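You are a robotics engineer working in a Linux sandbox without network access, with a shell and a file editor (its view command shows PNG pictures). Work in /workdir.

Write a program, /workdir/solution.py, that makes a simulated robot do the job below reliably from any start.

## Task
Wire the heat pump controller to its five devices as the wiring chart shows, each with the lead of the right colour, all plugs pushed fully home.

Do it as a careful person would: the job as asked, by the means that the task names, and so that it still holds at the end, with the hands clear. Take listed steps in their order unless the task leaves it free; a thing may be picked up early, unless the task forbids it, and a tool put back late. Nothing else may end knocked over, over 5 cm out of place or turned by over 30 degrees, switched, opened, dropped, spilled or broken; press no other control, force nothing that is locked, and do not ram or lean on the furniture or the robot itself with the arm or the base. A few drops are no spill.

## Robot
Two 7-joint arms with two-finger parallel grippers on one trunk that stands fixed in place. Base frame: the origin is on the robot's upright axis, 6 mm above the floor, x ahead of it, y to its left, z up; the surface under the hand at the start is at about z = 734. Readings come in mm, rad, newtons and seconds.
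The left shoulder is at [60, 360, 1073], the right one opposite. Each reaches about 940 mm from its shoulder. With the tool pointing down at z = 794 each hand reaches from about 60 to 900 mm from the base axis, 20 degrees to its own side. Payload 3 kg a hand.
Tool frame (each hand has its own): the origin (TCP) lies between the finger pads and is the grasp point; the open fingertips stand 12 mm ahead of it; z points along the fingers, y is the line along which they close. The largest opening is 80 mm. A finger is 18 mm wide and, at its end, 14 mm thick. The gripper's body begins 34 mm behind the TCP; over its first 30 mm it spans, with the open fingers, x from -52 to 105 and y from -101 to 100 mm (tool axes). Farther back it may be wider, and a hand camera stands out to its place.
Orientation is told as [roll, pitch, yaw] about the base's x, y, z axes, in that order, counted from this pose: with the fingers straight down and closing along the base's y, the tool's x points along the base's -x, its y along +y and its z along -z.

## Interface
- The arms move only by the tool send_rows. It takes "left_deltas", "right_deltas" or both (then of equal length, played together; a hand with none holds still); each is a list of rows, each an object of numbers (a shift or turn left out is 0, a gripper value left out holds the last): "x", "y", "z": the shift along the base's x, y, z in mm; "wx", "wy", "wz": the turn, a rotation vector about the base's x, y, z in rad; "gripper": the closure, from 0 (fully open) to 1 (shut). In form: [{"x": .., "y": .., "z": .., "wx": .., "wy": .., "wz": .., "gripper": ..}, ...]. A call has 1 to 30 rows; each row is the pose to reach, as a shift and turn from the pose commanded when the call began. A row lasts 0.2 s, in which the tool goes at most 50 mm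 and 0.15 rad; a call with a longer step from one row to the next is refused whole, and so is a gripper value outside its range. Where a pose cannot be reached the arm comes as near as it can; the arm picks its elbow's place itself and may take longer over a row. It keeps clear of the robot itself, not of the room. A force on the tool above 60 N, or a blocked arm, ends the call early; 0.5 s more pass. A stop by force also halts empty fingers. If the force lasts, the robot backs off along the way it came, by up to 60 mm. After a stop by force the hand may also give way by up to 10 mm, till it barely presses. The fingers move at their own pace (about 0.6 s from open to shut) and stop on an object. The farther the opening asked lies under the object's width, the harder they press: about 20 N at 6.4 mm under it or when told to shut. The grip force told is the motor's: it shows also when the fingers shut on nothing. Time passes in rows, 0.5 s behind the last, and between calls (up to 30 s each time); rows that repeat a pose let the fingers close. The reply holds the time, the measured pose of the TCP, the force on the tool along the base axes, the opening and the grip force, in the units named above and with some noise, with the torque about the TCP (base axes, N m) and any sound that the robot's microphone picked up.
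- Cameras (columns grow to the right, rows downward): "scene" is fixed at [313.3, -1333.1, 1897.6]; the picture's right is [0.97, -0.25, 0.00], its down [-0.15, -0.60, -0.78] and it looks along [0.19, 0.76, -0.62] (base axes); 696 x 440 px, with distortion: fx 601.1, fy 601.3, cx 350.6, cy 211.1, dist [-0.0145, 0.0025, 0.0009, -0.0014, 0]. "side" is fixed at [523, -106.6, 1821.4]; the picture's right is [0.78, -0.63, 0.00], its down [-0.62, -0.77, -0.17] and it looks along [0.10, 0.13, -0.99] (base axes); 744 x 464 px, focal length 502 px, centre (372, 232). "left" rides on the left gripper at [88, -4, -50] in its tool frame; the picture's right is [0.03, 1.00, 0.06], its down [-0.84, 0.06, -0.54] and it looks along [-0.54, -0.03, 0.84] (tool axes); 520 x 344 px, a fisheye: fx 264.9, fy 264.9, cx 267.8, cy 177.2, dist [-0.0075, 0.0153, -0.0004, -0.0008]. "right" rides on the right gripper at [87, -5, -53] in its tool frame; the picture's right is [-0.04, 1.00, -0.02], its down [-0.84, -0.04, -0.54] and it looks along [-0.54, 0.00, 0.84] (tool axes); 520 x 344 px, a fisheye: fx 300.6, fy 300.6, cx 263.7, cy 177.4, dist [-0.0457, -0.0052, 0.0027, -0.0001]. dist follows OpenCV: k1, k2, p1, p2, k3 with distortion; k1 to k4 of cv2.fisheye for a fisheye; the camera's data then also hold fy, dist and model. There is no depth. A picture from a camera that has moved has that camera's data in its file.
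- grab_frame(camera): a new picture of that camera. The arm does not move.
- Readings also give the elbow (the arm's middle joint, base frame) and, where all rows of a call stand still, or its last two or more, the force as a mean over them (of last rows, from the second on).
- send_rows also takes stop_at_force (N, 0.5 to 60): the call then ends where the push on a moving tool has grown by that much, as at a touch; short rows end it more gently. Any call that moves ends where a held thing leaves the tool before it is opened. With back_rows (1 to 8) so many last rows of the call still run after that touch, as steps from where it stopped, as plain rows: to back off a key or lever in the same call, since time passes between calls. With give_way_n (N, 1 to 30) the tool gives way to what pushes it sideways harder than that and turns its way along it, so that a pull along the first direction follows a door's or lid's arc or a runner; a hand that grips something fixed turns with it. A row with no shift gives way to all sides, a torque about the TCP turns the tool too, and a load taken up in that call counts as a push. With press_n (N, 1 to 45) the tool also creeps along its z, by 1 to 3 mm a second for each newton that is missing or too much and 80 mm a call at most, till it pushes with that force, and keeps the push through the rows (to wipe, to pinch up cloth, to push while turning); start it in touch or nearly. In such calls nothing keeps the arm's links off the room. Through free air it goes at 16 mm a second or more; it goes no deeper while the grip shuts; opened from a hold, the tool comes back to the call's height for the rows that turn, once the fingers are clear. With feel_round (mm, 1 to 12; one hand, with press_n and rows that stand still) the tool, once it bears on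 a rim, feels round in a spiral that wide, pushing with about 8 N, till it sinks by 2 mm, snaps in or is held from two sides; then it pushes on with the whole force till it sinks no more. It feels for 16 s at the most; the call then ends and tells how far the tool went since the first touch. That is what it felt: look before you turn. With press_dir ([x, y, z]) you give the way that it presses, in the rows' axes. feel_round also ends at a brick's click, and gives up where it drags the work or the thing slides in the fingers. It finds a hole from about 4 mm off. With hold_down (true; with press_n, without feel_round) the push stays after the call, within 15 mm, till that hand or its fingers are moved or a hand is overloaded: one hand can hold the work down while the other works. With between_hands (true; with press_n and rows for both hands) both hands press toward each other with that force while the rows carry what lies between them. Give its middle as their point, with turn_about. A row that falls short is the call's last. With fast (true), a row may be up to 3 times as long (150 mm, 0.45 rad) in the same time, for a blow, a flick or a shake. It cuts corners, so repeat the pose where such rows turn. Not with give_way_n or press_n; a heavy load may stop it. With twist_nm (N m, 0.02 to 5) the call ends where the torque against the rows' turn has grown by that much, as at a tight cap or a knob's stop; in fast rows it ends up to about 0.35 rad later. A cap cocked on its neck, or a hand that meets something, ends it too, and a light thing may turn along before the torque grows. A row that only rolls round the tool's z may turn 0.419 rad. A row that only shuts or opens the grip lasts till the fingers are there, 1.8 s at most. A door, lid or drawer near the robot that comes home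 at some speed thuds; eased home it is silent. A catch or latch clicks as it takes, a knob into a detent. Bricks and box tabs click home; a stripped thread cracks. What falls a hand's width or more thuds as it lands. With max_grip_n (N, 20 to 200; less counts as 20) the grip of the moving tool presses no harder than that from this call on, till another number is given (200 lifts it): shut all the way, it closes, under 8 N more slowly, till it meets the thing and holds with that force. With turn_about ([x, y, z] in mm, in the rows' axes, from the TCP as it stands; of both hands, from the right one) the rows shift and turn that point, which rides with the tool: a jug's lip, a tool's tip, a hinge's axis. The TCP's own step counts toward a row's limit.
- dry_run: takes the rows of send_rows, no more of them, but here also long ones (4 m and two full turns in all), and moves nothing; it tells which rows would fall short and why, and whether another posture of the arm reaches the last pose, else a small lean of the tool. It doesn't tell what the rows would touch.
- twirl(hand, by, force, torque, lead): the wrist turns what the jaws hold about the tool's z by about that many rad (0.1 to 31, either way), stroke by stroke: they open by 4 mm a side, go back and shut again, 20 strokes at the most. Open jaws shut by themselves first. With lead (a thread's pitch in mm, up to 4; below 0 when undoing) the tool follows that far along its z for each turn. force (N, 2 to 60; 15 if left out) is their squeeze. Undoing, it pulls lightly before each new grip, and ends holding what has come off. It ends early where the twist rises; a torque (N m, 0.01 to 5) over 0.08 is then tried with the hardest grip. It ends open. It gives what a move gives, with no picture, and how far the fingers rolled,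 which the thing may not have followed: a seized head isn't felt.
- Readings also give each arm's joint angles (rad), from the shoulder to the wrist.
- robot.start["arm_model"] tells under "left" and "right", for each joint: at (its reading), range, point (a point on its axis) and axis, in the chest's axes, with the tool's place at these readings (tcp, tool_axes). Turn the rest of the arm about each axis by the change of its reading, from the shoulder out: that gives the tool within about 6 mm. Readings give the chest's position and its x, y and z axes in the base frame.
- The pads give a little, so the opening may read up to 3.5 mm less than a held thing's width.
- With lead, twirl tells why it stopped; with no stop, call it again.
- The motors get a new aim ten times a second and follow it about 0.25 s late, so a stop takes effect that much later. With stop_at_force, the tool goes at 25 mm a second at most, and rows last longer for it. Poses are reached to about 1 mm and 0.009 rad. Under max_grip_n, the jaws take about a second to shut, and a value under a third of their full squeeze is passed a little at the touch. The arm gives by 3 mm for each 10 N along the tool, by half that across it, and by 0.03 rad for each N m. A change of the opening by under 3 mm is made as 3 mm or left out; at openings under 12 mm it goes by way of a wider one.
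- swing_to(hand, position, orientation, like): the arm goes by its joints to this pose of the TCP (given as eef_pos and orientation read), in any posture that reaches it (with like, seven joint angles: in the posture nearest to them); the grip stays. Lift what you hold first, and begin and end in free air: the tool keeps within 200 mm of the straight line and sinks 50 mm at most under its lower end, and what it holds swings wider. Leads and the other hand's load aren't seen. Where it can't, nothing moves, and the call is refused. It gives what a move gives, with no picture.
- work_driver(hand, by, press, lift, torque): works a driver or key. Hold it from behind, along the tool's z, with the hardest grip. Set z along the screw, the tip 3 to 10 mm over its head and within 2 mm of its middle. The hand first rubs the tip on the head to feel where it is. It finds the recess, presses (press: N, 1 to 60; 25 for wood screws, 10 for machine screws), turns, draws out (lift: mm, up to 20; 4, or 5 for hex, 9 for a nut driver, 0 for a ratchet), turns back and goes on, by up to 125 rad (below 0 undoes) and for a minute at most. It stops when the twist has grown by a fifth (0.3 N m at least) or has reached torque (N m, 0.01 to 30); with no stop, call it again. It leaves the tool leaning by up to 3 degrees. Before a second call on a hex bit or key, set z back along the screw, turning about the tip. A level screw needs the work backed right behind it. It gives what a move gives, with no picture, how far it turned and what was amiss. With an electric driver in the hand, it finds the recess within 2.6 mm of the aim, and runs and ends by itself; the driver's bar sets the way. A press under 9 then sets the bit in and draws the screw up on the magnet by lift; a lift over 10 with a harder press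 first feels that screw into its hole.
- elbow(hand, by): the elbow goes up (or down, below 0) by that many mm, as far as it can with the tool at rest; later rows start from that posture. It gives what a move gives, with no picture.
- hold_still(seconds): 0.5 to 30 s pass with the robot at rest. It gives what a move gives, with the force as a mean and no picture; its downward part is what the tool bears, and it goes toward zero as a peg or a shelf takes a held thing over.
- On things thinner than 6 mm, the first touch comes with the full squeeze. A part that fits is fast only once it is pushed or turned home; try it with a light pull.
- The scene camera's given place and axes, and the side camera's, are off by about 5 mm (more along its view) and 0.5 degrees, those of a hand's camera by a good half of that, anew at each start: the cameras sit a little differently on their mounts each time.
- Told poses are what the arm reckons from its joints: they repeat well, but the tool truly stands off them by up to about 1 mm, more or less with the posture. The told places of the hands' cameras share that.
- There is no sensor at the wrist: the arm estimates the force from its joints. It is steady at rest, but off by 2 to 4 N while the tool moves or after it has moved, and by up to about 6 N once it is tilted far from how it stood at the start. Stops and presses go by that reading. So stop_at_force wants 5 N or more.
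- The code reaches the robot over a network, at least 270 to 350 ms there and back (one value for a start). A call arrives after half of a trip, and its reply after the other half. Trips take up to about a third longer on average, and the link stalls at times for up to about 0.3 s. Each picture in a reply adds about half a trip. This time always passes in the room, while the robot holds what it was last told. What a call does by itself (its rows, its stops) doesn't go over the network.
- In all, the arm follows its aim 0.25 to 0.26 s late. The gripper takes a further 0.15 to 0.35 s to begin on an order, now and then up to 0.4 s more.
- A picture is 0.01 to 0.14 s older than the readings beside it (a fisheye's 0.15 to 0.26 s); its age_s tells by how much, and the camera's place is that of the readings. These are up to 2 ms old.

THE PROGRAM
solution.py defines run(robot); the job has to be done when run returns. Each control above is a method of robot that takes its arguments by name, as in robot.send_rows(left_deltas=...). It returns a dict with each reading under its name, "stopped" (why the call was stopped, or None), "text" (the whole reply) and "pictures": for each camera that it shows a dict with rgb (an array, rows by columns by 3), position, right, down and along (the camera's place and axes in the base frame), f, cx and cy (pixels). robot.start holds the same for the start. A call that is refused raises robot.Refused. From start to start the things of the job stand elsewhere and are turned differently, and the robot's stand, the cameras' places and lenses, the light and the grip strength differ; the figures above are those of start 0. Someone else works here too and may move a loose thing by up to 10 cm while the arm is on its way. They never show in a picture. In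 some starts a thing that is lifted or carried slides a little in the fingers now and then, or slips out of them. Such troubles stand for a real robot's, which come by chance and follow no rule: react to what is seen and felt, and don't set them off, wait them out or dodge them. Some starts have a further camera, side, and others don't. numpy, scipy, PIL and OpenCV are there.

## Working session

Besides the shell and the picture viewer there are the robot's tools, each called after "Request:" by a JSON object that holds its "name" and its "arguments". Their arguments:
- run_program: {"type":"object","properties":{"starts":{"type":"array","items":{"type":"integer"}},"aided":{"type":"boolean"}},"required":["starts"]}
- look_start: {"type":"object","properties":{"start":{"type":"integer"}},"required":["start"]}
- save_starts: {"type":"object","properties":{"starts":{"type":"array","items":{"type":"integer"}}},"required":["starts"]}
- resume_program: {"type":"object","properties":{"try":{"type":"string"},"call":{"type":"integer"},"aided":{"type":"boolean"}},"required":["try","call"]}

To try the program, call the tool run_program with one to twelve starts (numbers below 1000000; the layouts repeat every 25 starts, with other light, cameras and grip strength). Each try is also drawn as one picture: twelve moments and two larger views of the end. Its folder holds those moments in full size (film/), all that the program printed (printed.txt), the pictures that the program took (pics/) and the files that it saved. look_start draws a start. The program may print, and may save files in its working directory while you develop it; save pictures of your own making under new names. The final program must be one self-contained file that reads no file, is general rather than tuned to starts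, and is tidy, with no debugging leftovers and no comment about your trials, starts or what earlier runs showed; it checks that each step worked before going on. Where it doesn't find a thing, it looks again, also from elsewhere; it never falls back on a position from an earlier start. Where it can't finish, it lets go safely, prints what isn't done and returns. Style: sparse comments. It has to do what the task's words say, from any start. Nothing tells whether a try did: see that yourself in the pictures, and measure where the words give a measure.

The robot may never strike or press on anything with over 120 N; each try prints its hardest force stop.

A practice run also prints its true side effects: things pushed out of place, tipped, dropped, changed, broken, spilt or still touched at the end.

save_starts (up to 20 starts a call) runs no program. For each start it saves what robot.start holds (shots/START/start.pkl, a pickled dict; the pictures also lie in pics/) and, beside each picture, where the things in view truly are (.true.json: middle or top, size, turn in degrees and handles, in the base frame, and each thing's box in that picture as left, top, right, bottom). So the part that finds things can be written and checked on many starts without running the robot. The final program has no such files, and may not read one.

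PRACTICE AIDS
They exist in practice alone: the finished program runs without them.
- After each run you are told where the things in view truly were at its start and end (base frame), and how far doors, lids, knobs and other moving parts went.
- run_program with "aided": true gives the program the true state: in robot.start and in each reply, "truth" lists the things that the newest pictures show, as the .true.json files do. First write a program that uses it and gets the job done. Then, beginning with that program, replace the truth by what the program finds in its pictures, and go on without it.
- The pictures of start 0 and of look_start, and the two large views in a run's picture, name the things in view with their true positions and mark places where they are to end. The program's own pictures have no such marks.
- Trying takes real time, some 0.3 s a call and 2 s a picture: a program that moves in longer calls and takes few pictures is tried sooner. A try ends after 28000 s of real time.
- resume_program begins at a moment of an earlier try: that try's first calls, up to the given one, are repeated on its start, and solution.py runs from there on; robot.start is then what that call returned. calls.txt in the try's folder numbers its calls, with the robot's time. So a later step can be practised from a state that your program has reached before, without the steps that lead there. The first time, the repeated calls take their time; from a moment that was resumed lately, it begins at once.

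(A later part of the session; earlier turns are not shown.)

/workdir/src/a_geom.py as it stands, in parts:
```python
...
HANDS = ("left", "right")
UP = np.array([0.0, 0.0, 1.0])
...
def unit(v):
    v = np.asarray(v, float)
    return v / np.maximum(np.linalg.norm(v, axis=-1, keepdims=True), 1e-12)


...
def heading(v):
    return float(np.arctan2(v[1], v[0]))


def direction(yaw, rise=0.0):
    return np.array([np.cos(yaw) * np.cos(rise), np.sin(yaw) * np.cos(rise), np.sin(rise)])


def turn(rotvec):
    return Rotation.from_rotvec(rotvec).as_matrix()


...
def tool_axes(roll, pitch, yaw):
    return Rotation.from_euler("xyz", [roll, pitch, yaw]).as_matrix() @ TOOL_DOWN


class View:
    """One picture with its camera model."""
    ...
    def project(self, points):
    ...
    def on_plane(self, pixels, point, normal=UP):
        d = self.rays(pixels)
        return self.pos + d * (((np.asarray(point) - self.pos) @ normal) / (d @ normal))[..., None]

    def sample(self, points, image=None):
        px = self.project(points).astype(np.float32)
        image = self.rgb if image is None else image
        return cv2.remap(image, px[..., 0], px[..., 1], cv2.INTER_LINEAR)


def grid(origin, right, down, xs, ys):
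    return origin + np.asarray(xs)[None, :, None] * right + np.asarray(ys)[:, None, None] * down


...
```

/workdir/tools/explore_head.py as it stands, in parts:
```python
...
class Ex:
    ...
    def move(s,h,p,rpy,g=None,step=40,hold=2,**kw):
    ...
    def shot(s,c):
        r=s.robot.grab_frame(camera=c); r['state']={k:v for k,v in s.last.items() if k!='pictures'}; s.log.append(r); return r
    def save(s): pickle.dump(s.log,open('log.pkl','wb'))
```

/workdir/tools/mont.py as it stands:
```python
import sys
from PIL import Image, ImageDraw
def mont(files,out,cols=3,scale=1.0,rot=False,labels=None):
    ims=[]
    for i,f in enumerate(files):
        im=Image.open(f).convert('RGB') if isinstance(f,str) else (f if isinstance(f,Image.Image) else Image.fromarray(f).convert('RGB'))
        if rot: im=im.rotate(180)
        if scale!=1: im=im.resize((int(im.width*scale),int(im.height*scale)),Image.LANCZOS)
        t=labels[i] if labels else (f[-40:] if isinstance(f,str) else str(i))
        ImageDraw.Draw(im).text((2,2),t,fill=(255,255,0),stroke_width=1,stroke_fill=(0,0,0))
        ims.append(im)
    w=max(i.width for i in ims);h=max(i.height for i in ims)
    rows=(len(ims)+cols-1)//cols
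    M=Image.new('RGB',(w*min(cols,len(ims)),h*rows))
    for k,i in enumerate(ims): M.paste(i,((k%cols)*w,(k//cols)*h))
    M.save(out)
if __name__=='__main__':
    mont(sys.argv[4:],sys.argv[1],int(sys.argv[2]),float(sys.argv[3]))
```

View /workdir/tmp/a.png

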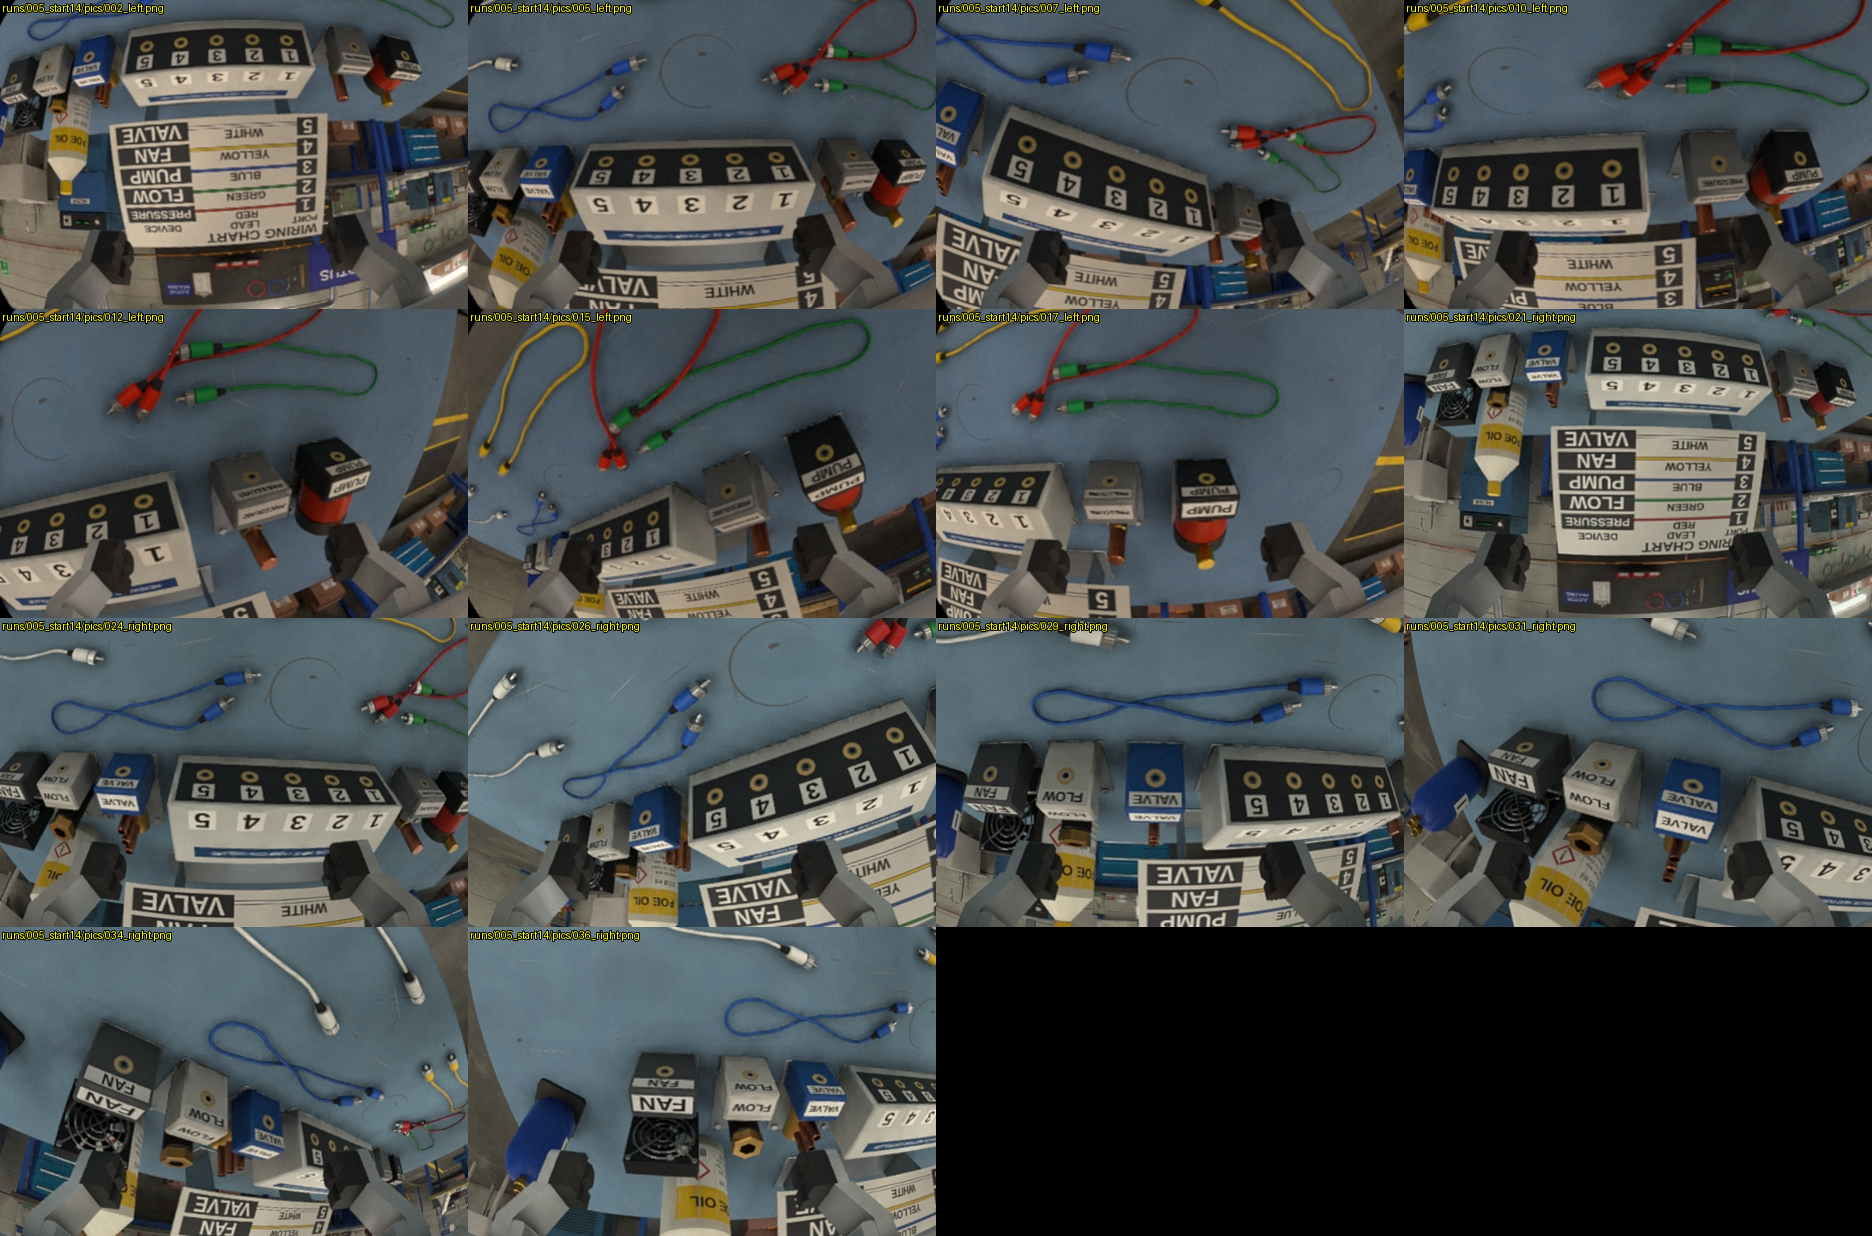

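```bash
cd /workdir; cat > tools/common.py <<'E'
import pickle,sys,glob,json,time,os
sys.path.insert(0,'/workdir/tools'); from mont import mont
for _f in sorted(glob.glob('/workdir/src/*.py')): exec(compile(open(_f).read(),_f,'exec'))
np.set_printoptions(precision=2,suppress=True,linewidth=170)
def load_views(path):
    out=[]
    for r in pickle.load(open(path,'rb')):
        c=list(r['pictures'])[0]; v=View(r['pictures'][c]); v.hand=c; v.truth=r.get('truth'); s=r['state']; v.state=s
        if c in HANDS: v.tcp=np.array(s[c+'_eef_pos']); v.tool=tool_axes(*s[c+'_orientation'])
        out.append(v)
    return out
E
python3 - <<'E'
exec(open('tools/common.py').read())
L=pickle.load(open('runs/003_start0/log.pkl','rb'))
v=View(L[1]['pictures']['left'])
ims=[cv2.resize(v.rgb[265:335,228:298],None,fx=8,fy=8,interpolation=cv2.INTER_CUBIC),cv2.resize(v.rgb[95:175,260:380],None,fx=7,fy=7,interpolation=cv2.INTER_CUBIC)]
mont(ims,'tmp/a.png',2)
V=load_views('runs/005_start0/log.pkl')
for v in V:
    print(v.hand,(v.pos-v.tcp)@v.tool, np.degrees(Rotation.from_matrix(v.tool.T@v.axes).as_rotvec()))
print(V[1].truth[:3])
E
```

```text
left [ 88.12  -2.85 -49.22] [-23.46 -27.66  84.55]
left [ 88.19  -2.98 -49.31] [-23.38 -27.72  84.52]
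left [ 88.44  -3.   -49.23] [-23.41 -27.67  84.57]
left [ 88.16  -4.   -49.46] [-23.45 -27.51  84.49]
left [ 88.6   -3.19 -49.08] [-23.42 -27.62  84.52]
left [ 88.27  -3.18 -49.38] [-23.39 -27.7   84.54]
left [ 88.36  -3.12 -49.24] [-23.41 -27.66  84.63]
right [ 86.84  -5.49 -53.67] [-26.46 -25.18  89.54]
right [ 87.2   -5.09 -53.91] [-26.49 -25.28  89.59]
right [ 87.18  -4.91 -54.08] [-26.52 -25.25  89.57]
right [ 87.02  -4.7  -53.92] [-26.48 -25.23  89.53]
right [ 87.25  -4.87 -53.84] [-26.48 -25.34  89.51]
right [ 87.24  -5.43 -53.97] [-26.38 -25.2   89.53]
right [ 87.1   -5.17 -53.94] [-26.5  -25.23  89.52]
[{'name': 'green lead', 'centre': [528.0, 237.0, 736.0], 'corners': [[565.0, 126.0, 741.0], [591.0, 149.0, 741.0], [494.0, 329.0, 736.0], [466.0, 314.0, 733.0]], 'top_z': 741.0}, {'name': 'green plug', 'centre': [580.0, 109.0, 741.0], 'size': [14.0, 14.0, 47.0], 'yaw': -139.0, 'tilt': 90, 'foot_top_z': [734.0, 748.0]}, {'name': 'green plug', 'centre': [598.0, 129.0, 741.0], 'size': [14.0, 14.0, 47.0], 'yaw': -162.0, 'tilt': 90, 'foot_top_z': [734.0, 748.0]}]
```

View /workdir/tmp/a.png

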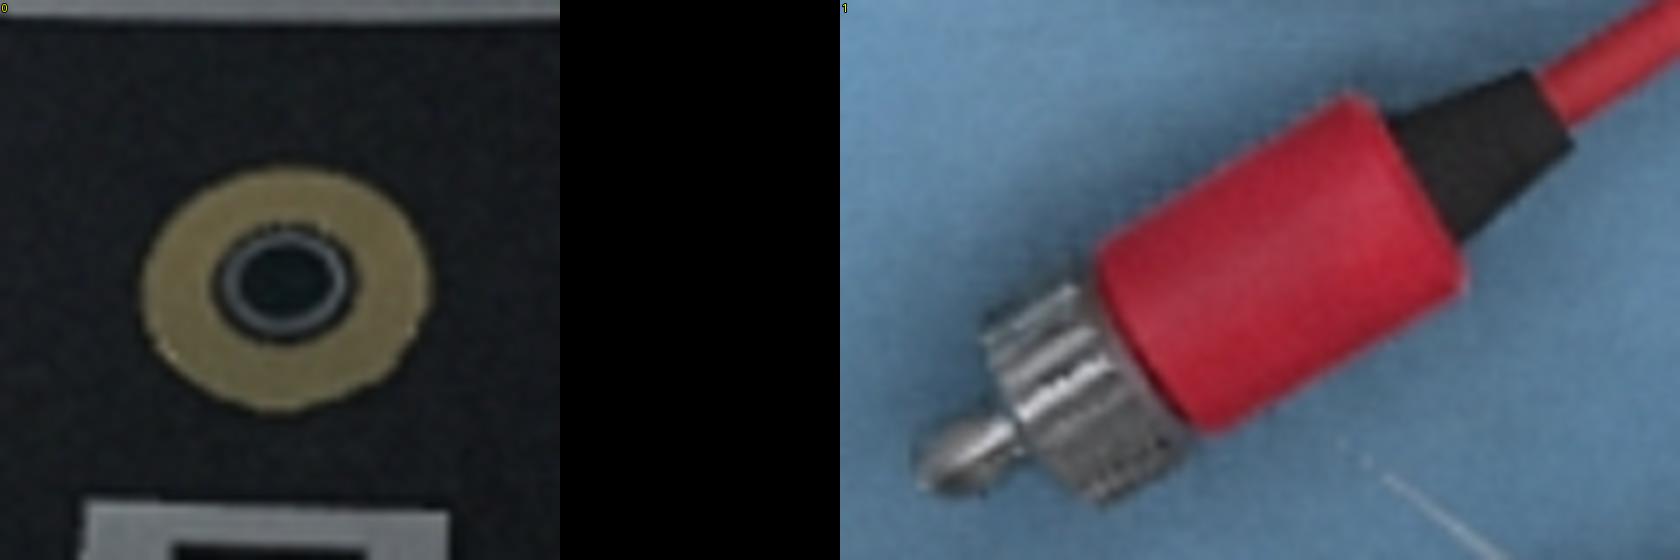

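```bash
cd /workdir; cat > src/b_jacks.py <<'E'


# ---------------------------------------------------------------- jacks

RING_OUTER, RING_INNER = 8.0, 4.0


def face_axes(yaw):
    """Inward normal and rightward axis of an upright face."""
    return direction(yaw), direction(yaw - np.pi / 2)


def ring_score(patch):
    """How much each pixel of a 1 mm grid looks like the middle of a gold ring with a dark core."""
    p = np.log(patch.astype(np.float32) + 12)
    light = cv2.GaussianBlur((p[..., 0] + p[..., 1]) / 2, (0, 0), 0.7)
    gold = light - cv2.GaussianBlur(p[..., 2], (0, 0), 0.7)
    inner, outer = [], []
    for a in np.arange(8) * np.pi / 4:
        on, off = ((round(r * np.sin(a)), round(r * np.cos(a))) for r in (6.0, 10.5))
        inner.append(np.roll(light, on, (0, 1)) - light)
        outer.append(np.roll(gold, on, (0, 1)) - np.roll(gold, off, (0, 1)))
    inner, outer = np.sort(inner, 0)[1], np.sort(outer, 0)[1]
    return np.sqrt(np.clip(inner / 0.5, 0, 1) * np.clip(outer / 0.25, 0, 1))


def sweep_for_jacks(views):
    """Rough places of the rings, by a sweep of upright planes through the space within reach."""
    ys, zs = np.arange(-620.0, 620.0), np.arange(720.0, 860.0)
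    xs = np.arange(640.0, 960.0, 5.0)
    votes = np.zeros((len(xs), len(zs), len(ys)), np.float32)
    for i, x in enumerate(xs):
        points = grid(np.array([x, 0, 0]), np.array([0, 1.0, 0]), UP, ys[::4] + 1.5, zs[::4] + 1.5)
        for view in views:
            px = cv2.resize(view.project(points).astype(np.float32), (len(ys), len(zs)))
            patch = cv2.remap(view.rgb, px, None, cv2.INTER_LINEAR)
            votes[i] += cv2.GaussianBlur(cv2.dilate(ring_score(patch), np.ones((5, 5))), (0, 0), 2)
    found = []
    while len(found) < 14:
        i, j, k = np.unravel_index(votes.argmax(), votes.shape)
        if votes[i, j, k] < 1.0:
            break
        found.append((np.array([xs[i], ys[k], zs[j]]), float(votes[i, j, k])))
        votes[:, :, max(k - 28, 0):k + 29] = 0
    return found


def fit_ring(view, point, yaw, reach=6):
    """The ring near a point, in one picture: its middle pixel, its scale and how well it fits."""
    normal, right = face_axes(yaw)
    sight = unit(point - view.pos)
    if sight @ normal < 0.3:
        return None
    span = np.arange(-reach - 12.0, reach + 13.0)
    score = ring_score(view.sample(grid(point, right, UP, span, span)))[12:-12, 12:-12]
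    score = cv2.GaussianBlur(score, (0, 0), 0.8)
    j, i = np.unravel_index(score.argmax(), score.shape)
    if score[j, i] < 0.2:
        return None
    middle = point + (i - reach) * right + (j - reach) * UP
    corners = view.project(grid(middle, right, UP, [-10, 10], [-10, 10])).reshape(-1, 2)
    low, high = np.floor(corners.min(0)).astype(int), np.ceil(corners.max(0)).astype(int) + 1
    if low.min() < 0 or high[0] > view.width or high[1] > view.height:
        return None
    pixels = np.stack(np.meshgrid(np.arange(low[0] - 3, high[0] + 3), np.arange(low[1] - 3, high[1] + 3)), -1)
    flat = (view.on_plane(pixels, middle, normal) - middle) @ np.stack([right, UP], 1)
    used = np.linalg.norm(flat, axis=-1)[3:-3, 3:-3] < 10.0
    seen = view.rgb[low[1]:high[1], low[0]:high[0]][used].astype(float)
    soft = 0.3 * np.linalg.norm(middle - view.pos) / view.focal[0]
    if len(seen) < 60:
        return None

    def misfit(q):
        r = np.linalg.norm(flat - q[:2], axis=-1)
        discs = [cv2.GaussianBlur(np.tanh((size * q[2] - r) / (2 * soft)), (7, 7), 0.6)[3:-3, 3:-3][used]
                 for size in (RING_OUTER, RING_INNER, 0.55 * RING_INNER)]
        basis = np.stack(discs + [np.ones(len(seen))], 1)
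        return (seen - basis @ np.linalg.lstsq(basis, seen, rcond=None)[0]).ravel()

    fit = least_squares(misfit, [0, 0, 1.0], bounds=([-3, -3, 0.7], [3, 3, 1.3]), x_scale=[1, 1, 0.1], max_nfev=15)
    quality = 1 - (fit.fun ** 2).sum() / ((seen - seen.mean(0)) ** 2).sum()
    if quality < 0.75:
        return None
    return view.project(middle + fit.x[0] * right + fit.x[1] * UP), fit.x[2], quality
E
cat > tools/t_jacks.py <<'E'
exec(open('/workdir/tools/common.py').read())
import copy
res={}
for s in [0,3,7,8,10,14,18,20]:
    V=load_views(f'runs/005_start{s}/log.pkl')
    st=pickle.load(open(f'shots/{s}/start.pkl','rb'))
    t=time.time(); F=sweep_for_jacks(V); t1=time.time()-t
    print(s,round(t1,1),[round(f[1],1) for f in F])
    P=np.array(sorted([f[0] for f in F[:10]],key=lambda p:-p[1]))
    yaw=heading(P[2]-P[6])-np.pi/2
    obs=[]
    for j,p in enumerate(P):
        for i,v in enumerate(V):
            r=fit_ring(v,p,yaw,8)
            if r: obs.append((i,j,*r))
    def cams(q):
        out=[]
        for v in V:
            k=HANDS.index(v.hand)*6; w=copy.copy(v); w.pos=v.pos+v.tool@q[k:k+3]; w.axes=v.axes@turn(q[k+3:k+6]/1000); out.append(w)
        return out
    def res_(q):
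        C=cams(q); X=q[12:].reshape(-1,3)
        return np.r_[np.concatenate([C[i].project(X[j])-px for i,j,px,_,_ in obs])/0.4,q[:12]/np.tile([3,3,3,6,6,6],2)]
    f=least_squares(res_,np.r_[np.zeros(12),P.ravel()],loss='soft_l1')
    X=f.x[12:].reshape(-1,3); cov=np.sqrt(np.diag(np.linalg.inv(f.jac.T@f.jac)))
    print('  n',len(obs),'rms',np.sqrt((f.fun[:-12]**2).mean())*0.4,'mount',f.x[:12],'sd',cov[:6],'scale',np.median([o[3] for o in obs]),'q',np.percentile([o[4] for o in obs],[5,50]))
    tz=np.median([t['foot_top_z'][0] for t in V[1].truth if 'plug' in t['name']])
    yaw=heading(X[2]-X[6])-np.pi/2; n,r=face_axes(yaw)
    print('  c',X[4],np.degrees(yaw),'\n  z',X[:,2]-tz,'\n  r',(X-X[4])@r,'\n  n',(X-X[4])@n)
    res[s]=(f.x,tz)
pickle.dump(res,open('tmp/ba.pkl','wb'))
E
python3 tools/t_jacks.py
```

```text
0 18.9 [6.4, 4.5, 4.1, 3.6, 3.5, 3.4, 3.3, 3.2, 2.8, 1.7, 1.6, 1.6, 1.5, 1.4]
  n 51 rms 0.10001721463752077 mount [-3.97  3.2   0.49 -1.75  0.72 -6.87 -1.6  -1.14  2.15  3.73  2.36  6.81] sd [0.8  0.79 0.47 2.26 1.85 1.25] scale 1.132328362815307 q [0.76 0.85]
  c [794.76 -47.24 778.05] -2.5125233362116757 
  z [43.89 44.02 43.95 43.92 44.05 44.23 84.5  43.93 43.46 43.44] 
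  r [-249.82 -141.85  -94.55  -47.27    0.     47.17  101.94  140.52  224.74  313.7 ] 
  n [-38.35 -21.56 -14.32  -7.08   0.     6.94 -14.32  21.71  34.2   48.57]
3 20.2 [8.0, 5.6, 4.9, 4.6, 4.6, 4.5, 4.3, 3.3, 2.7, 2.6, 2.3, 1.9, 1.8, 1.7]
  n 94 rms 0.20402372923763729 mount [-0.8   0.39  1.25 -0.57  4.43  0.67 -1.57  1.72 -0.51 -0.95 -1.43 -2.05] sd [0.48 0.52 0.33 1.35 1.31 0.81] scale 1.18888560652759 q [0.9  0.95]
  c [786.98  17.95 777.21] -5.923465900899466 
  z [45.62 45.47 45.28 45.18 45.21 45.05 45.16 44.92 44.57 44.56] 
  r [-314.98 -205.05  -98.2   -49.09    0.     49.12   98.22  189.99  274.91  365.05] 
  n [ 0.13 -0.47  0.03  0.17  0.    0.16  0.03  0.35 -0.08  0.69]
7 20.1 [7.7, 7.2, 4.9, 4.6, 4.6, 4.0, 4.0, 3.6, 3.0, 2.5, 1.8, 1.7, 1.7, 1.6]
  n 97 rms 0.20264040411798778 mount [ 3.75  1.9  -4.6  -1.67  2.98  4.61  0.99  1.5  -1.1  -2.25  0.2  -1.63] sd [0.49 0.54 0.34 1.48 1.31 0.75] scale 1.1510465290125615 q [0.9  0.95]
  c [788.47 -20.48 774.26] -3.173064032126144 
  z [44.15 43.94 44.06 44.17 44.26 44.27 44.27 44.37 44.33 44.59] 
  r [-315.6  -205.36  -97.67  -48.79    0.     48.74   97.51  189.83  274.65  364.5 ] 
  n [ 0.19 -0.17  0.11  0.03  0.    0.03  0.11  0.27 -0.32  0.33]
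8 22.1 [7.3, 6.0, 6.0, 5.5, 5.0, 4.6, 4.4, 4.1, 3.3, 3.0, 2.0, 1.8, 1.7, 1.6]
  n 95 rms 0.14711763351823443 mount [ 2.82 -0.63 -2.45 -4.82  0.34  1.71 -1.16  3.29  3.04 -4.6   0.94  0.39] sd [0.51 0.55 0.36 1.54 1.41 0.78] scale 1.1564647458713522 q [0.89 0.94]
  c [797.25   2.55 785.61] -1.1268977359581158 
  z [42.16 42.31 42.43 42.49 42.61 42.62 42.65 42.61 42.42 42.85] 
  r [-315.43 -205.26  -94.6   -47.25    0.     47.31   94.54  189.87  274.7   364.53] 
  n [ 0.15 -0.28  0.07  0.01  0.    0.01  0.07  0.37  0.03  0.46]
10 22.0 [3.8, 3.0, 2.8, 2.7, 2.5, 2.4, 2.4, 2.2, 1.9, 1.8, 1.7, 1.6, 1.5, 1.4]
  n 49 rms 1.0953994185625755 mount [-2.21 -1.49 -1.5  -3.73 -6.23  5.47 -1.52  0.51  5.65 -5.63  4.1   0.93] sd [0.96 0.97 0.65 2.46 2.13 1.43] scale 1.1802152440814295 q [0.76 0.87]
  c [782.92 -42.71 776.91] -10.234305695029134 
  z [45.63 45.58 45.45 45.18 44.91 44.87 71.02 45.37 45.93 45.33] 
  r [-249.31 -145.86  -97.27  -48.8     0.     48.72  101.84  137.78  221.06  309.94] 
  n [-48.92 -28.55 -19.17  -9.89   0.     8.92 -19.17  25.75  39.98  59.01]
14 21.4 [5.2, 4.0, 3.5, 3.2, 2.9, 2.9, 2.6, 2.6, 2.4, 2.0, 1.6, 1.5, 1.3, 1.3]
  n 91 rms 0.16433149130094948 mount [-5.6   1.62  1.76 -1.66  4.28 -2.91 -2.19 -1.41  2.92  0.63  0.88 -2.64] sd [0.46 0.54 0.32 1.43 1.43 0.77] scale 1.159667277738278 q [0.9  0.95]
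  c [795.14  34.47 777.92] -3.439959011216995 
  z [44.16 44.08 43.99 43.97 43.92 43.77 43.66 43.39 43.06 43.05] 
  r [-314.87 -205.    -96.52  -48.22    0.     48.28   96.5   190.1   275.22  365.39] 
  n [ 0.57 -0.    0.15  0.04  0.    0.08  0.15  0.24 -0.4   0.14]
18 22.3 [6.3, 4.8, 4.6, 4.0, 3.9, 3.9, 3.8, 3.8, 3.6, 2.5, 1.6, 1.5, 1.5, 1.5]
  n 98 rms 0.18049930888195292 mount [-2.99  2.75 -1.67  0.63  1.5  -0.04 -0.57 -2.18  1.81 -0.56 -0.71 -2.39] sd [0.47 0.55 0.31 1.45 1.27 0.7 ] scale 1.112836079327908 q [0.89 0.95]
  c [797.45  51.08 779.24] -3.219323980068611 
  z [43.36 43.06 43.14 43.1  43.24 43.22 43.28 43.4  43.25 43.57] 
  r [-314.87 -204.96  -93.09  -46.48    0.     46.57   93.09  189.79  274.63  364.52] 
  n [ 0.03 -0.22  0.04  0.09  0.    0.04  0.04 -0.   -0.6  -0.03]
20 20.9 [5.9, 3.5, 3.4, 3.2, 3.2, 3.1, 2.9, 2.8, 2.6, 2.2, 2.0, 1.6, 1.6, 1.5]
  n 53 rms 0.113240331689542 mount [-1.64 -2.63 -3.55 -1.06 -2.74  1.06 -0.5  -0.55  0.64 -2.95  5.92 -1.77] sd [0.73 0.87 0.46 1.91 2.03 1.31] scale 1.1654328769068927 q [0.77 0.87]
  c [794.82 -43.75 792.3 ] -0.3818345854329594 
  z [45.46 44.3  44.32 44.24 44.3  44.42 44.12 44.25 44.39 44.43] 
  r [-255.02 -148.15  -98.77  -49.39    0.     49.25  140.63  140.35  224.96  314.97] 
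  n [-1.36  0.45  0.3   0.27  0.   -0.15  0.3   0.02 -0.89 -0.17]/workdir/tools/t_jacks.py:25: RuntimeWarning: invalid value encountered in sqrt
  X=f.x[12:].reshape(-1,3); cov=np.sqrt(np.diag(np.linalg.inv(f.jac.T@f.jac)))
```

```bash
cd /workdir
cat src/a_geom.py tools/explore_head.py > solution.py; cat >> solution.py <<'E'
import sys
def run(robot):
    sys.stdout=open('out.txt','w')
    e=Ex(robot)
    e.move('right',[450,-450,1080],[0,0,0])
    yaw=np.radians(-62); a=direction(yaw); c=np.array([622,170,739.5])-5*a
    e.move('left',c+[0,0,60]+direction(yaw+1.57)*80,[0,0,yaw+1.57],0.6); e.shot('left'); e.shot('left')
    e.move('left',c+[0,0,40],[0,0,yaw],0.6); e.shot('left')
    e.move('left',c+[0,0,12],[0,0,yaw],0.6)
    r=e.move('left',c+[0,0,0],[0,0,yaw],0.6,step=1,stop_at_force=6); e.shot('left')
    z=r['left_eef_pos'][2]
    e.move('left',[c[0],c[1],z+1.0],[0,0,yaw],0.6)
    r=e.move('left',[c[0],c[1],z+1.0],[0,0,yaw],1.0,hold=5); e.shot('left')
    dz=r['left_eef_pos'][2]-739.5
    print('dz',dz)
    e.move('left',c+[0,0,60],[0,0,yaw]); e.shot('left')
    jy=np.radians(-5.92); n=direction(jy); rr=direction(jy-np.pi/2)
    J=np.array([786.98,17.95,777.21])-49.09*rr+[0,0,dz]
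    e.move('left',J-60*n,[0,0,jy]); e.shot('left')
    e.move('left',J-35*n,[0,0,jy]); e.shot('left')
    for d in range(32,8,-2):
        e.move('left',J-d*n,[0,0,jy])
        t=e.shot('left')['truth']; print([(x['centre'],x['yaw'],x['tilt']) for x in t if x['name']=='green plug'])
    e.move('left',J-18*n,[0,0,jy])
    e.move('left',J-18*n,[0,0,jy],0.6,hold=5); e.shot('left')
    e.move('left',J-25*n+[0,0,50],[0,0,jy],0.6); t=e.shot('left')['truth']; print([x for x in t if x['name']=='green plug'])
    e.move('left',J-20*n+[0,0,70]+rr*30,[0,0,jy-1.4],0.0); e.shot('left')
    e.save(); sys.stdout.flush()
E
```

```text
(no output)
```

Request:
{"name": "run_program", "arguments": {"starts": [3], "aided": true}}

```text
start 3: the program ran to its end; ended at 64 s after 49 calls; force stops 0; side effects: none; picture: runs/006_start3/film.png
truly, at the start (base frame, mm): green lead middle [601.0, 308.0, 735.0]; green plug middle [622.0, 170.0, 740.0], turned -152.0 degrees; green plug middle [696.0, 205.0, 740.0], turned -136.0 degrees; red lead middle [755.0, 161.0, 735.0]; red plug middle [704.0, 44.0, 740.0], turned -178.0 degrees; red plug middle [736.0, 22.0, 740.0], turned 164.0 degrees; yellow lead middle [668.0, -78.0, 739.0]; yellow plug middle [690.0, -185.0, 740.0], turned 165.0 degrees; yellow plug middle [732.0, -196.0, 740.0], turned 165.0 degrees; blue lead middle [642.0, -164.0, 736.0]; blue plug middle [668.0, -30.0, 740.0], turned -20.0 degrees; blue plug middle [709.0, -45.0, 740.0], turned -20.0 degrees; white lead middle [579.0, -291.0, 735.0]; white plug middle [585.0, -154.0, 740.0], turned -12.0 degrees; white plug middle [628.0, -163.0, 740.0], turned -12.0 degrees
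truly, at the end (base frame, mm): green lead middle [625.0, 101.0, 744.0]; green plug middle [777.0, 67.0, 777.0], turned -96.0 degrees; green plug middle [720.0, 204.0, 740.0], turned -59.0 degrees; red lead middle [755.0, 161.0, 735.0]; red plug middle [704.0, 44.0, 740.0], turned -178.0 degrees; red plug middle [736.0, 22.0, 740.0], turned 164.0 degrees; yellow lead middle [668.0, -78.0, 739.0]; yellow plug middle [690.0, -185.0, 740.0], turned 165.0 degrees; yellow plug middle [732.0, -196.0, 740.0], turned 165.0 degrees; blue lead middle [642.0, -164.0, 736.0]; blue plug middle [668.0, -30.0, 740.0], turned -20.0 degrees; blue plug middle [709.0, -45.0, 740.0], turned -20.0 degrees; white lead middle [579.0, -291.0, 735.0]; white plug middle [585.0, -154.0, 740.0], turned -12.0 degrees; white plug middle [628.0, -163.0, 740.0], turned -12.0 degrees
```

```bash
cd /workdir; d=$(ls -d runs/* | tail -1); cat $d/out.txt; ls $d/pics/*.png | grep -v 000_ | wc -l;  python3 tools/mont.py tmp/a.png 4 0.9 $(ls $d/pics/*.png | grep -v -E "000_|scene" | sed -n '1p;4,8p;11p;14p;20,23p')
```

```text
2.5 right [ 450. -450. 1080.] [450.1, -450.2, 1080.0] [0.002, 0.0, 0.0] F [2.1, -0.4, 1.6] [-0.13, 0.53, -0.01] 80.1 0.1 None []
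5.4 left [690.3 211.9 799.5] [689.9, 211.8, 799.0] [0.0, -0.002, 0.489] F [0.8, 0.3, 1.0] [-0.15, 0.17, 0.04] 32.1 0.0 None []
10.4 left [619.7 174.4 779.5] [619.7, 174.4, 779.6] [0.004, 0.0, -1.082] F [-0.4, 0.5, -0.6] [0.1, -0.04, 0.14] 32.1 0.2 None []
12.6 left [619.7 174.4 751.5] [619.5, 174.2, 751.7] [0.004, 0.0, -1.082] F [0.3, 0.4, -1.3] [-0.1, -0.04, 0.18] 32.1 0.1 None []
15.5 left [619.7 174.4 739.5] [619.7, 174.0, 744.9] [0.002, 0.0, -1.082] F [-1.0, 0.1, 1.1] [-0.01, -0.16, 0.23] 32.1 0.1 stopped in row 11 (left hand): the force on the tool changed by as much as was asked; the commanded pose now lies on the row's line, as far along as the tool got ["stopped in row 11 (left hand): the force on the tool changed by as much as was asked; the commanded pose now lies on the row's line, as far along as the tool got"]
17.6 left [619.7 174.4 745.9] [619.7, 174.8, 745.8] [0.004, 0.0, -1.082] F [-0.6, 0.0, 0.4] [0.08, -0.12, 0.22] 32.1 0.1 None []
20.2 left [619.7 174.4 745.9] [619.7, 174.8, 745.7] [0.004, 0.0, -1.082] F [-0.7, -0.1, 0.4] [0.1, -0.13, 0.2] 13.2 43.8 None []
dz 6.2000000000000455
22.4 left [619.7 174.4 799.5] [619.7, 175.0, 799.4] [0.004, 0.0, -1.082] F [0.8, -0.9, -0.3] [0.15, -0.05, 0.1] 13.2 43.9 None []
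25.9 left [732.4  73.  783.4] [731.9, 73.8, 782.9] [-0.004, 0.0, -0.108] F [0.3, -0.5, 0.1] [0.01, 0.04, 0.23] 13.2 44.1 None []
27.9 left [757.2  70.4 783.4] [756.9, 71.0, 783.5] [-0.002, 0.002, -0.101] F [-0.5, -1.2, 0.3] [0.16, 0.04, 0.19] 13.2 44.2 None []
29.9 left [760.2  70.1 783.4] [760.3, 70.9, 783.7] [-0.002, 0.002, -0.101] F [0.1, -1.6, 0.0] [0.09, 0.2, 0.17] 13.2 44.0 None []
[([765.0, 70.0, 777.0], -96.0, 90), ([718.0, 202.0, 740.0], -63.0, 90)]
31.9 left [762.2  69.9 783.4] [762.3, 69.9, 783.2] [-0.002, 0.002, -0.101] F [0.0, -1.8, 0.2] [0.09, 0.06, 0.16] 13.2 44.4 None []
[([767.0, 69.0, 777.0], -96.0, 90), ([718.0, 202.0, 740.0], -63.0, 90)]
34.0 left [764.2  69.7 783.4] [763.8, 69.5, 783.6] [-0.002, 0.002, -0.101] F [-0.5, -1.6, -0.2] [0.03, 0.11, 0.16] 13.2 44.1 None []
[([769.0, 69.0, 777.0], -96.0, 90), ([718.0, 202.0, 740.0], -63.0, 90)]
36.0 left [766.2  69.5 783.4] [765.1, 68.9, 783.0] [-0.002, 0.004, -0.101] F [-3.0, -1.8, 0.3] [0.07, 0.15, 0.18] 13.2 44.4 None []
[([770.0, 69.0, 777.0], -96.0, 90), ([719.0, 203.0, 740.0], -61.0, 90)]
38.1 left [768.2  69.3 783.4] [766.5, 68.6, 782.8] [-0.003, 0.003, -0.105] F [-4.8, -2.4, 0.9] [-0.02, 0.21, 0.09] 13.2 44.1 None []
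[([771.0, 68.0, 777.0], -96.0, 90), ([719.0, 203.0, 740.0], -61.0, 90)]
40.1 left [770.2  69.  783.4] [767.8, 68.2, 782.7] [-0.002, 0.005, -0.103] F [-7.9, -0.3, 2.0] [-0.01, 0.12, 0.14] 13.2 44.0 None []
[([773.0, 68.0, 777.0], -96.0, 90), ([719.0, 203.0, 740.0], -61.0, 90)]
42.1 left [772.1  68.8 783.4] [769.4, 68.2, 782.9] [-0.002, 0.003, -0.103] F [-8.5, -0.4, 2.4] [0.0, 0.0, 0.16] 13.2 43.8 None []
[([774.0, 68.0, 777.0], -96.0, 90), ([720.0, 204.0, 740.0], -59.0, 90)]
44.1 left [774.1  68.6 783.4] [771.6, 67.8, 782.8] [-0.002, 0.003, -0.103] F [-8.9, -0.2, 1.3] [-0.06, 0.08, 0.18] 13.2 43.7 None ['heard: snap']
[([776.0, 67.0, 777.0], -96.0, 90), ([720.0, 204.0, 740.0], -59.0, 90)]
46.1 left [776.1  68.4 783.4] [772.0, 67.8, 782.8] [-0.002, 0.005, -0.101] F [-14.6, 1.6, 2.8] [-0.02, -0.02, 0.23] 13.2 43.7 None []
[([777.0, 67.0, 777.0], -96.0, 90), ([720.0, 204.0, 740.0], -59.0, 90)]
48.2 left [778.1  68.2 783.4] [772.0, 67.7, 782.8] [0.0, 0.007, -0.101] F [-23.8, 4.0, 5.1] [-0.01, -0.08, 0.27] 13.2 43.8 None []
[([777.0, 67.0, 777.0], -96.0, 90), ([720.0, 204.0, 740.0], -59.0, 90)]
50.2 left [780.1  68.  783.4] [772.0, 67.7, 782.9] [0.0, 0.009, -0.101] F [-32.0, 6.2, 7.3] [0.01, -0.14, 0.27] 13.2 44.0 None []
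[([777.0, 67.0, 777.0], -96.0, 90), ([720.0, 204.0, 740.0], -59.0, 90)]
52.2 left [782.1  67.8 783.4] [772.0, 67.7, 782.8] [0.002, 0.011, -0.103] F [-39.7, 8.3, 9.7] [0.02, -0.16, 0.26] 13.2 43.9 None []
[([777.0, 67.0, 777.0], -96.0, 90), ([720.0, 204.0, 740.0], -59.0, 90)]
54.1 left [774.1  68.6 783.4] [772.0, 67.8, 782.7] [-0.002, 0.005, -0.103] F [-6.2, -0.6, -1.1] [-0.05, 0.1, 0.13] 13.2 44.1 None []
57.0 left [774.1  68.6 783.4] [772.0, 67.8, 782.7] [-0.002, 0.005, -0.103] F [-0.5, 0.0, -0.4] [-0.05, 0.08, 0.17] 32.4 0.0 None []
59.2 left [767.2  69.4 833.4] [766.9, 69.9, 833.2] [-0.002, -0.002, -0.103] F [0.6, 0.9, -1.5] [-0.01, -0.02, 0.1] 32.4 0.0 None []
[{'name': 'green plug', 'centre': [777.0, 67.0, 777.0], 'size': [14.0, 14.0, 49.0], 'yaw': -96.0, 'tilt': 90, 'foot_top_z': [769.0, 784.0]}, {'name': 'green plug', 'centre': [720.0, 204.0, 740.0], 'size': [14.0, 14.0, 49.0], 'yaw': -59.0, 'tilt': 90, 'foot_top_z': [732.0, 747.0]}]
63.2 left [769.1  39.  853.4] [769.2, 39.1, 853.4] [0.004, 0.002, -1.503] F [0.2, 0.1, 0.1] [0.01, 0.15, 0.12] 80.1 0.0 None []
23
```

View /workdir/tmp/a.png

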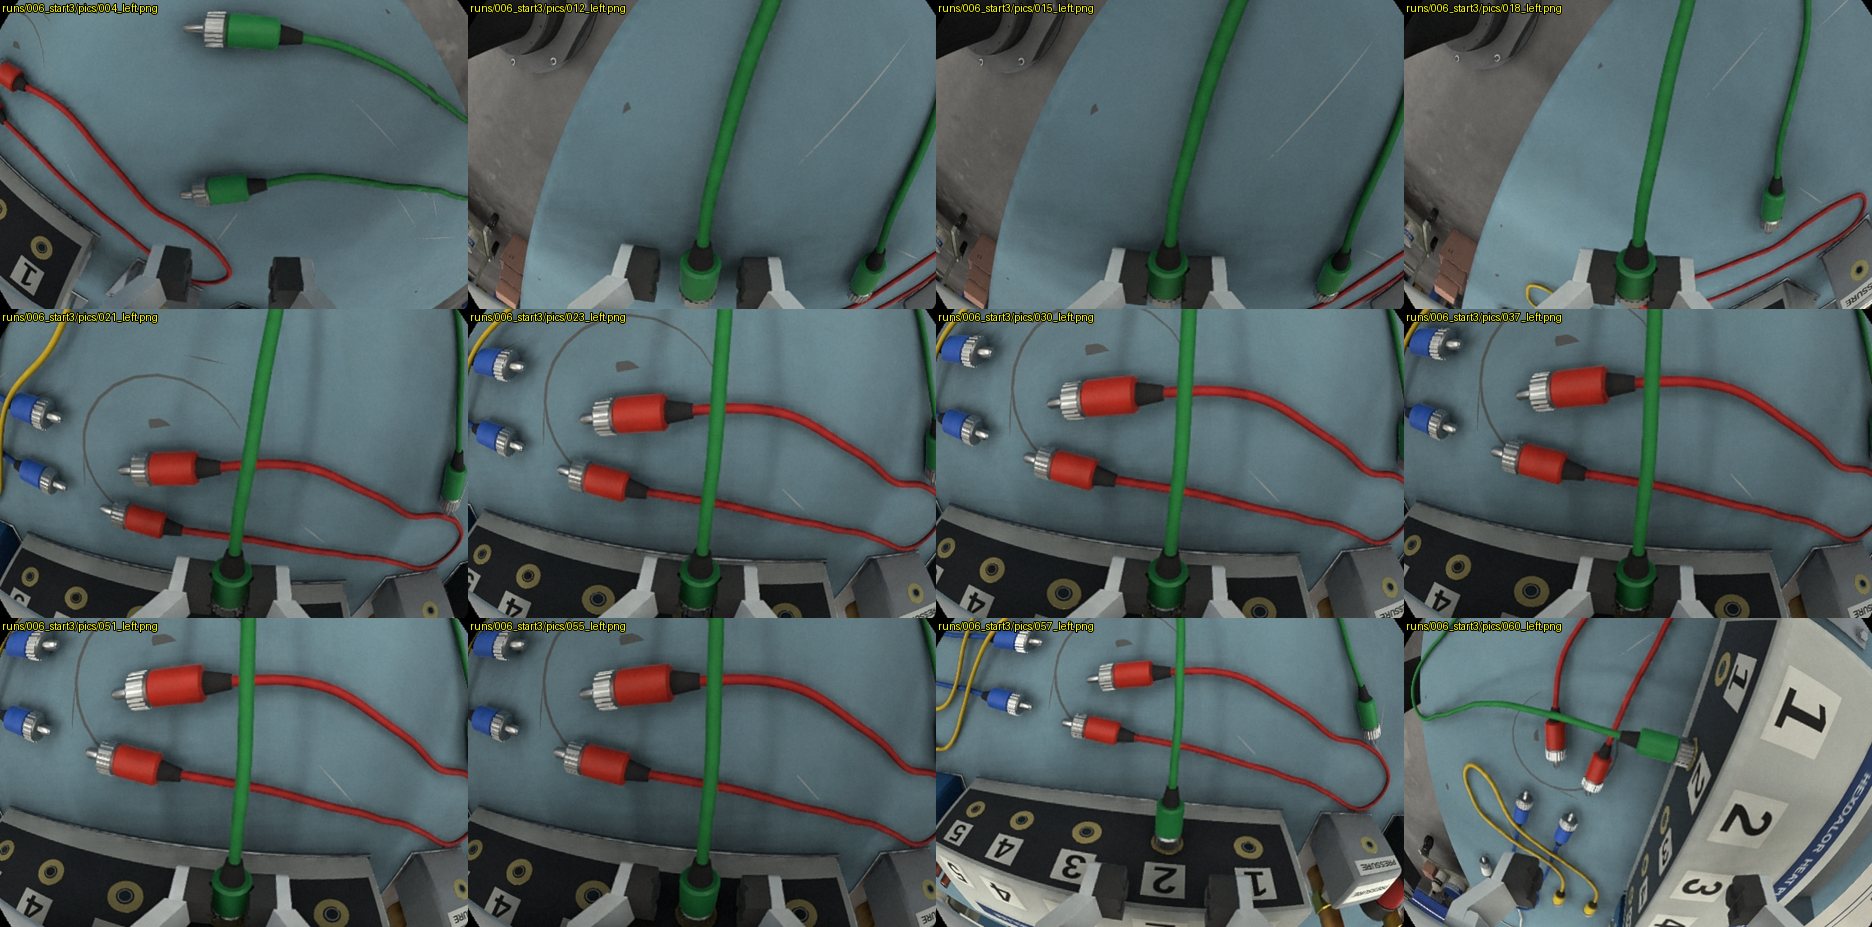

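```bash
cd /workdir
python3 - <<'E'
exec(open('tools/common.py').read())
V=load_views('runs/006_start3/log.pkl'); q=pickle.load(open('tmp/ba.pkl','rb'))[3][0]
print(V[0].pos,V[1].pos,V[0].state['left_eef_pos'],cv2.phaseCorrelate(V[0].rgb[:250,:,1].astype(float),V[1].rgb[:250,:,1].astype(float)))
print([k for k in V[15].state],V[15].state.get('heard'))
for v in V: v.pos=v.pos+v.tool@q[:3]; v.axes=v.axes@turn(q[3:6]/1000)
ims=[]
for v,c,yaw in ((V[1],[622,170,739.5],-62),(V[22],[777,67,777.2],-6)):
    a=direction(np.radians(yaw)); c=np.array(c); s=unit(np.cross(a,c-v.pos)); S=14
    im=v.sample(grid(c,a,s,np.arange(-32,32,1/S),np.arange(-12,12,1/S))).copy()
    print((c-v.pos)@a,np.linalg.norm(c-v.pos))
    for x in range(-30,32,5):
        for y in range(-10,12,5): cv2.circle(im,(int((x+32)*S),int((y+12)*S)),3 if x==0 else 1,(255,0,0),-1)
    ims.append(im)
mont(ims,'tmp/a.png',2)
E
grep -n "" runs/006_start3/calls.txt | sed -n 14,19p
cat src/a_geom.py tools/explore_head.py > solution.py; cat >> solution.py <<'E'
import sys
def run(robot):
    out=open('out.txt','w'); sys.stdout=open('raw.txt','w')
    e=Ex(robot)
    jy=np.radians(-5.92); n=direction(jy); rr=direction(jy-np.pi/2)
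    H=np.array([772.0,67.8,782.75])
    for oy,oz in [(1,0),(1.5,0),(2,0),(3,0),(-1,0),(-1.5,0),(-2,0),(-3,0),(0,1),(0,1.5),(0,2),(0,3),(0,-1),(0,-1.5),(0,-2),(0,-3)]:
        o=oy*rr+oz*UP
        r=e.move('left',H-13*n+o,[0,0,jy]); d0=np.array(r['left_eef_pos'])-H
        r=e.move('left',H-4*n+o,[0,0,jy],step=1.5); d=np.array(r['left_eef_pos'])-H
        print((oy,oz),'before',np.round([d0@n,d0@rr,d0[2]],1),'after',np.round([d@n,d@rr,d[2]],1),r['left_mean force'],r.get('heard'),file=out)
        e.move('left',H-13*n+o,[0,0,jy])
    t=e.shot('left')['truth']; print(e.last['left_eef_pos'],[(x['centre'],x['yaw'],x['tilt']) for x in t if x['name']=='green plug'],file=out)
    o=2.5*rr+2*UP
    e.move('left',H-12*n+o,[0,0,jy])
    r=robot.send_rows(left_deltas=[{}]*5,press_n=30,press_dir=list(map(float,n)),feel_round=5)
    print(r['text'],file=out)
    t=e.shot('left')['truth']; print([(x['centre'],x['yaw'],x['tilt']) for x in t if x['name']=='green plug'],file=out)
    for k in range(8):
        r=robot.send_rows(left_deltas=[dict(x=-2*n[0],y=-2*n[1])]*3); print(r['left_eef_pos'],r['left_mean force'],r.get('heard'),r['stopped'],file=out)
    e.save(); out.flush()
E
```

```text
[612.2 170.  849.5] [612.3 170.  849.6] [689.9, 211.8, 799.0] ((0.042373926977347764, -0.16239865873664883), 0.9895755720138619)
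['stopped', 'text', 'time_s', 'left_eef_pos', 'left_orientation', 'left_wrist_force', 'left_mean force', 'left_ft_torque', 'left_grip_width', 'left_gripper_force', 'left_joint angles', 'left_elbow', 'right_eef_pos', 'right_orientation', 'right_wrist_force', 'right_mean force', 'right_ft_torque', 'right_grip_width', 'right_gripper_force', 'right_joint angles', 'right_elbow', "left joints allow a turn about the tool's z of", 'chest position', 'chest axes', 'heard', 'truth'] snap
4.940563080794278 109.24171268983065
20.28029127342141 139.58575704540524
14:14 22.8 s grab_frame
15:15 25.9 s send_rows
16:16 26.2 s grab_frame
17:17 27.9 s send_rows
18:18 28.3 s grab_frame
19:19 29.9 s send_rows
```

Request:
{"name": "resume_program", "arguments": {"try": "006_start3", "call": 17, "aided": true}}

```text
start 3: the program ran to its end; ended at 136 s after 60 calls; force stops 0; side effects: hp green lead a is still touched; picture: runs/007_start3/film.png
truly, at the start (base frame, mm): green lead middle [601.0, 308.0, 735.0]; green plug middle [622.0, 170.0, 740.0], turned -152.0 degrees; green plug middle [696.0, 205.0, 740.0], turned -136.0 degrees; red lead middle [755.0, 161.0, 735.0]; red plug middle [704.0, 44.0, 740.0], turned -178.0 degrees; red plug middle [736.0, 22.0, 740.0], turned 164.0 degrees; yellow lead middle [668.0, -78.0, 739.0]; yellow plug middle [690.0, -185.0, 740.0], turned 165.0 degrees; yellow plug middle [732.0, -196.0, 740.0], turned 165.0 degrees; blue lead middle [642.0, -164.0, 736.0]; blue plug middle [668.0, -30.0, 740.0], turned -20.0 degrees; blue plug middle [709.0, -45.0, 740.0], turned -20.0 degrees; white lead middle [579.0, -291.0, 735.0]; white plug middle [585.0, -154.0, 740.0], turned -12.0 degrees; white plug middle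 [628.0, -163.0, 740.0], turned -12.0 degrees
truly, at the end (base frame, mm): green lead middle [618.0, 98.0, 744.0]; green plug middle [761.0, 68.0, 776.0], turned -96.0 degrees; green plug middle [721.0, 203.0, 740.0], turned -52.0 degrees; red lead middle [755.0, 161.0, 735.0]; red plug middle [704.0, 44.0, 740.0], turned -178.0 degrees; red plug middle [736.0, 22.0, 740.0], turned 164.0 degrees; yellow lead middle [668.0, -78.0, 739.0]; yellow plug middle [690.0, -185.0, 740.0], turned 165.0 degrees; yellow plug middle [732.0, -196.0, 740.0], turned 165.0 degrees; blue lead middle [642.0, -164.0, 736.0]; blue plug middle [668.0, -30.0, 740.0], turned -20.0 degrees; blue plug middle [709.0, -45.0, 740.0], turned -20.0 degrees; white lead middle [579.0, -291.0, 735.0]; white plug middle [585.0, -154.0, 740.0], turned -12.0 degrees; white plug middle [628.0, -163.0, 740.0], turned -12.0 degrees
```

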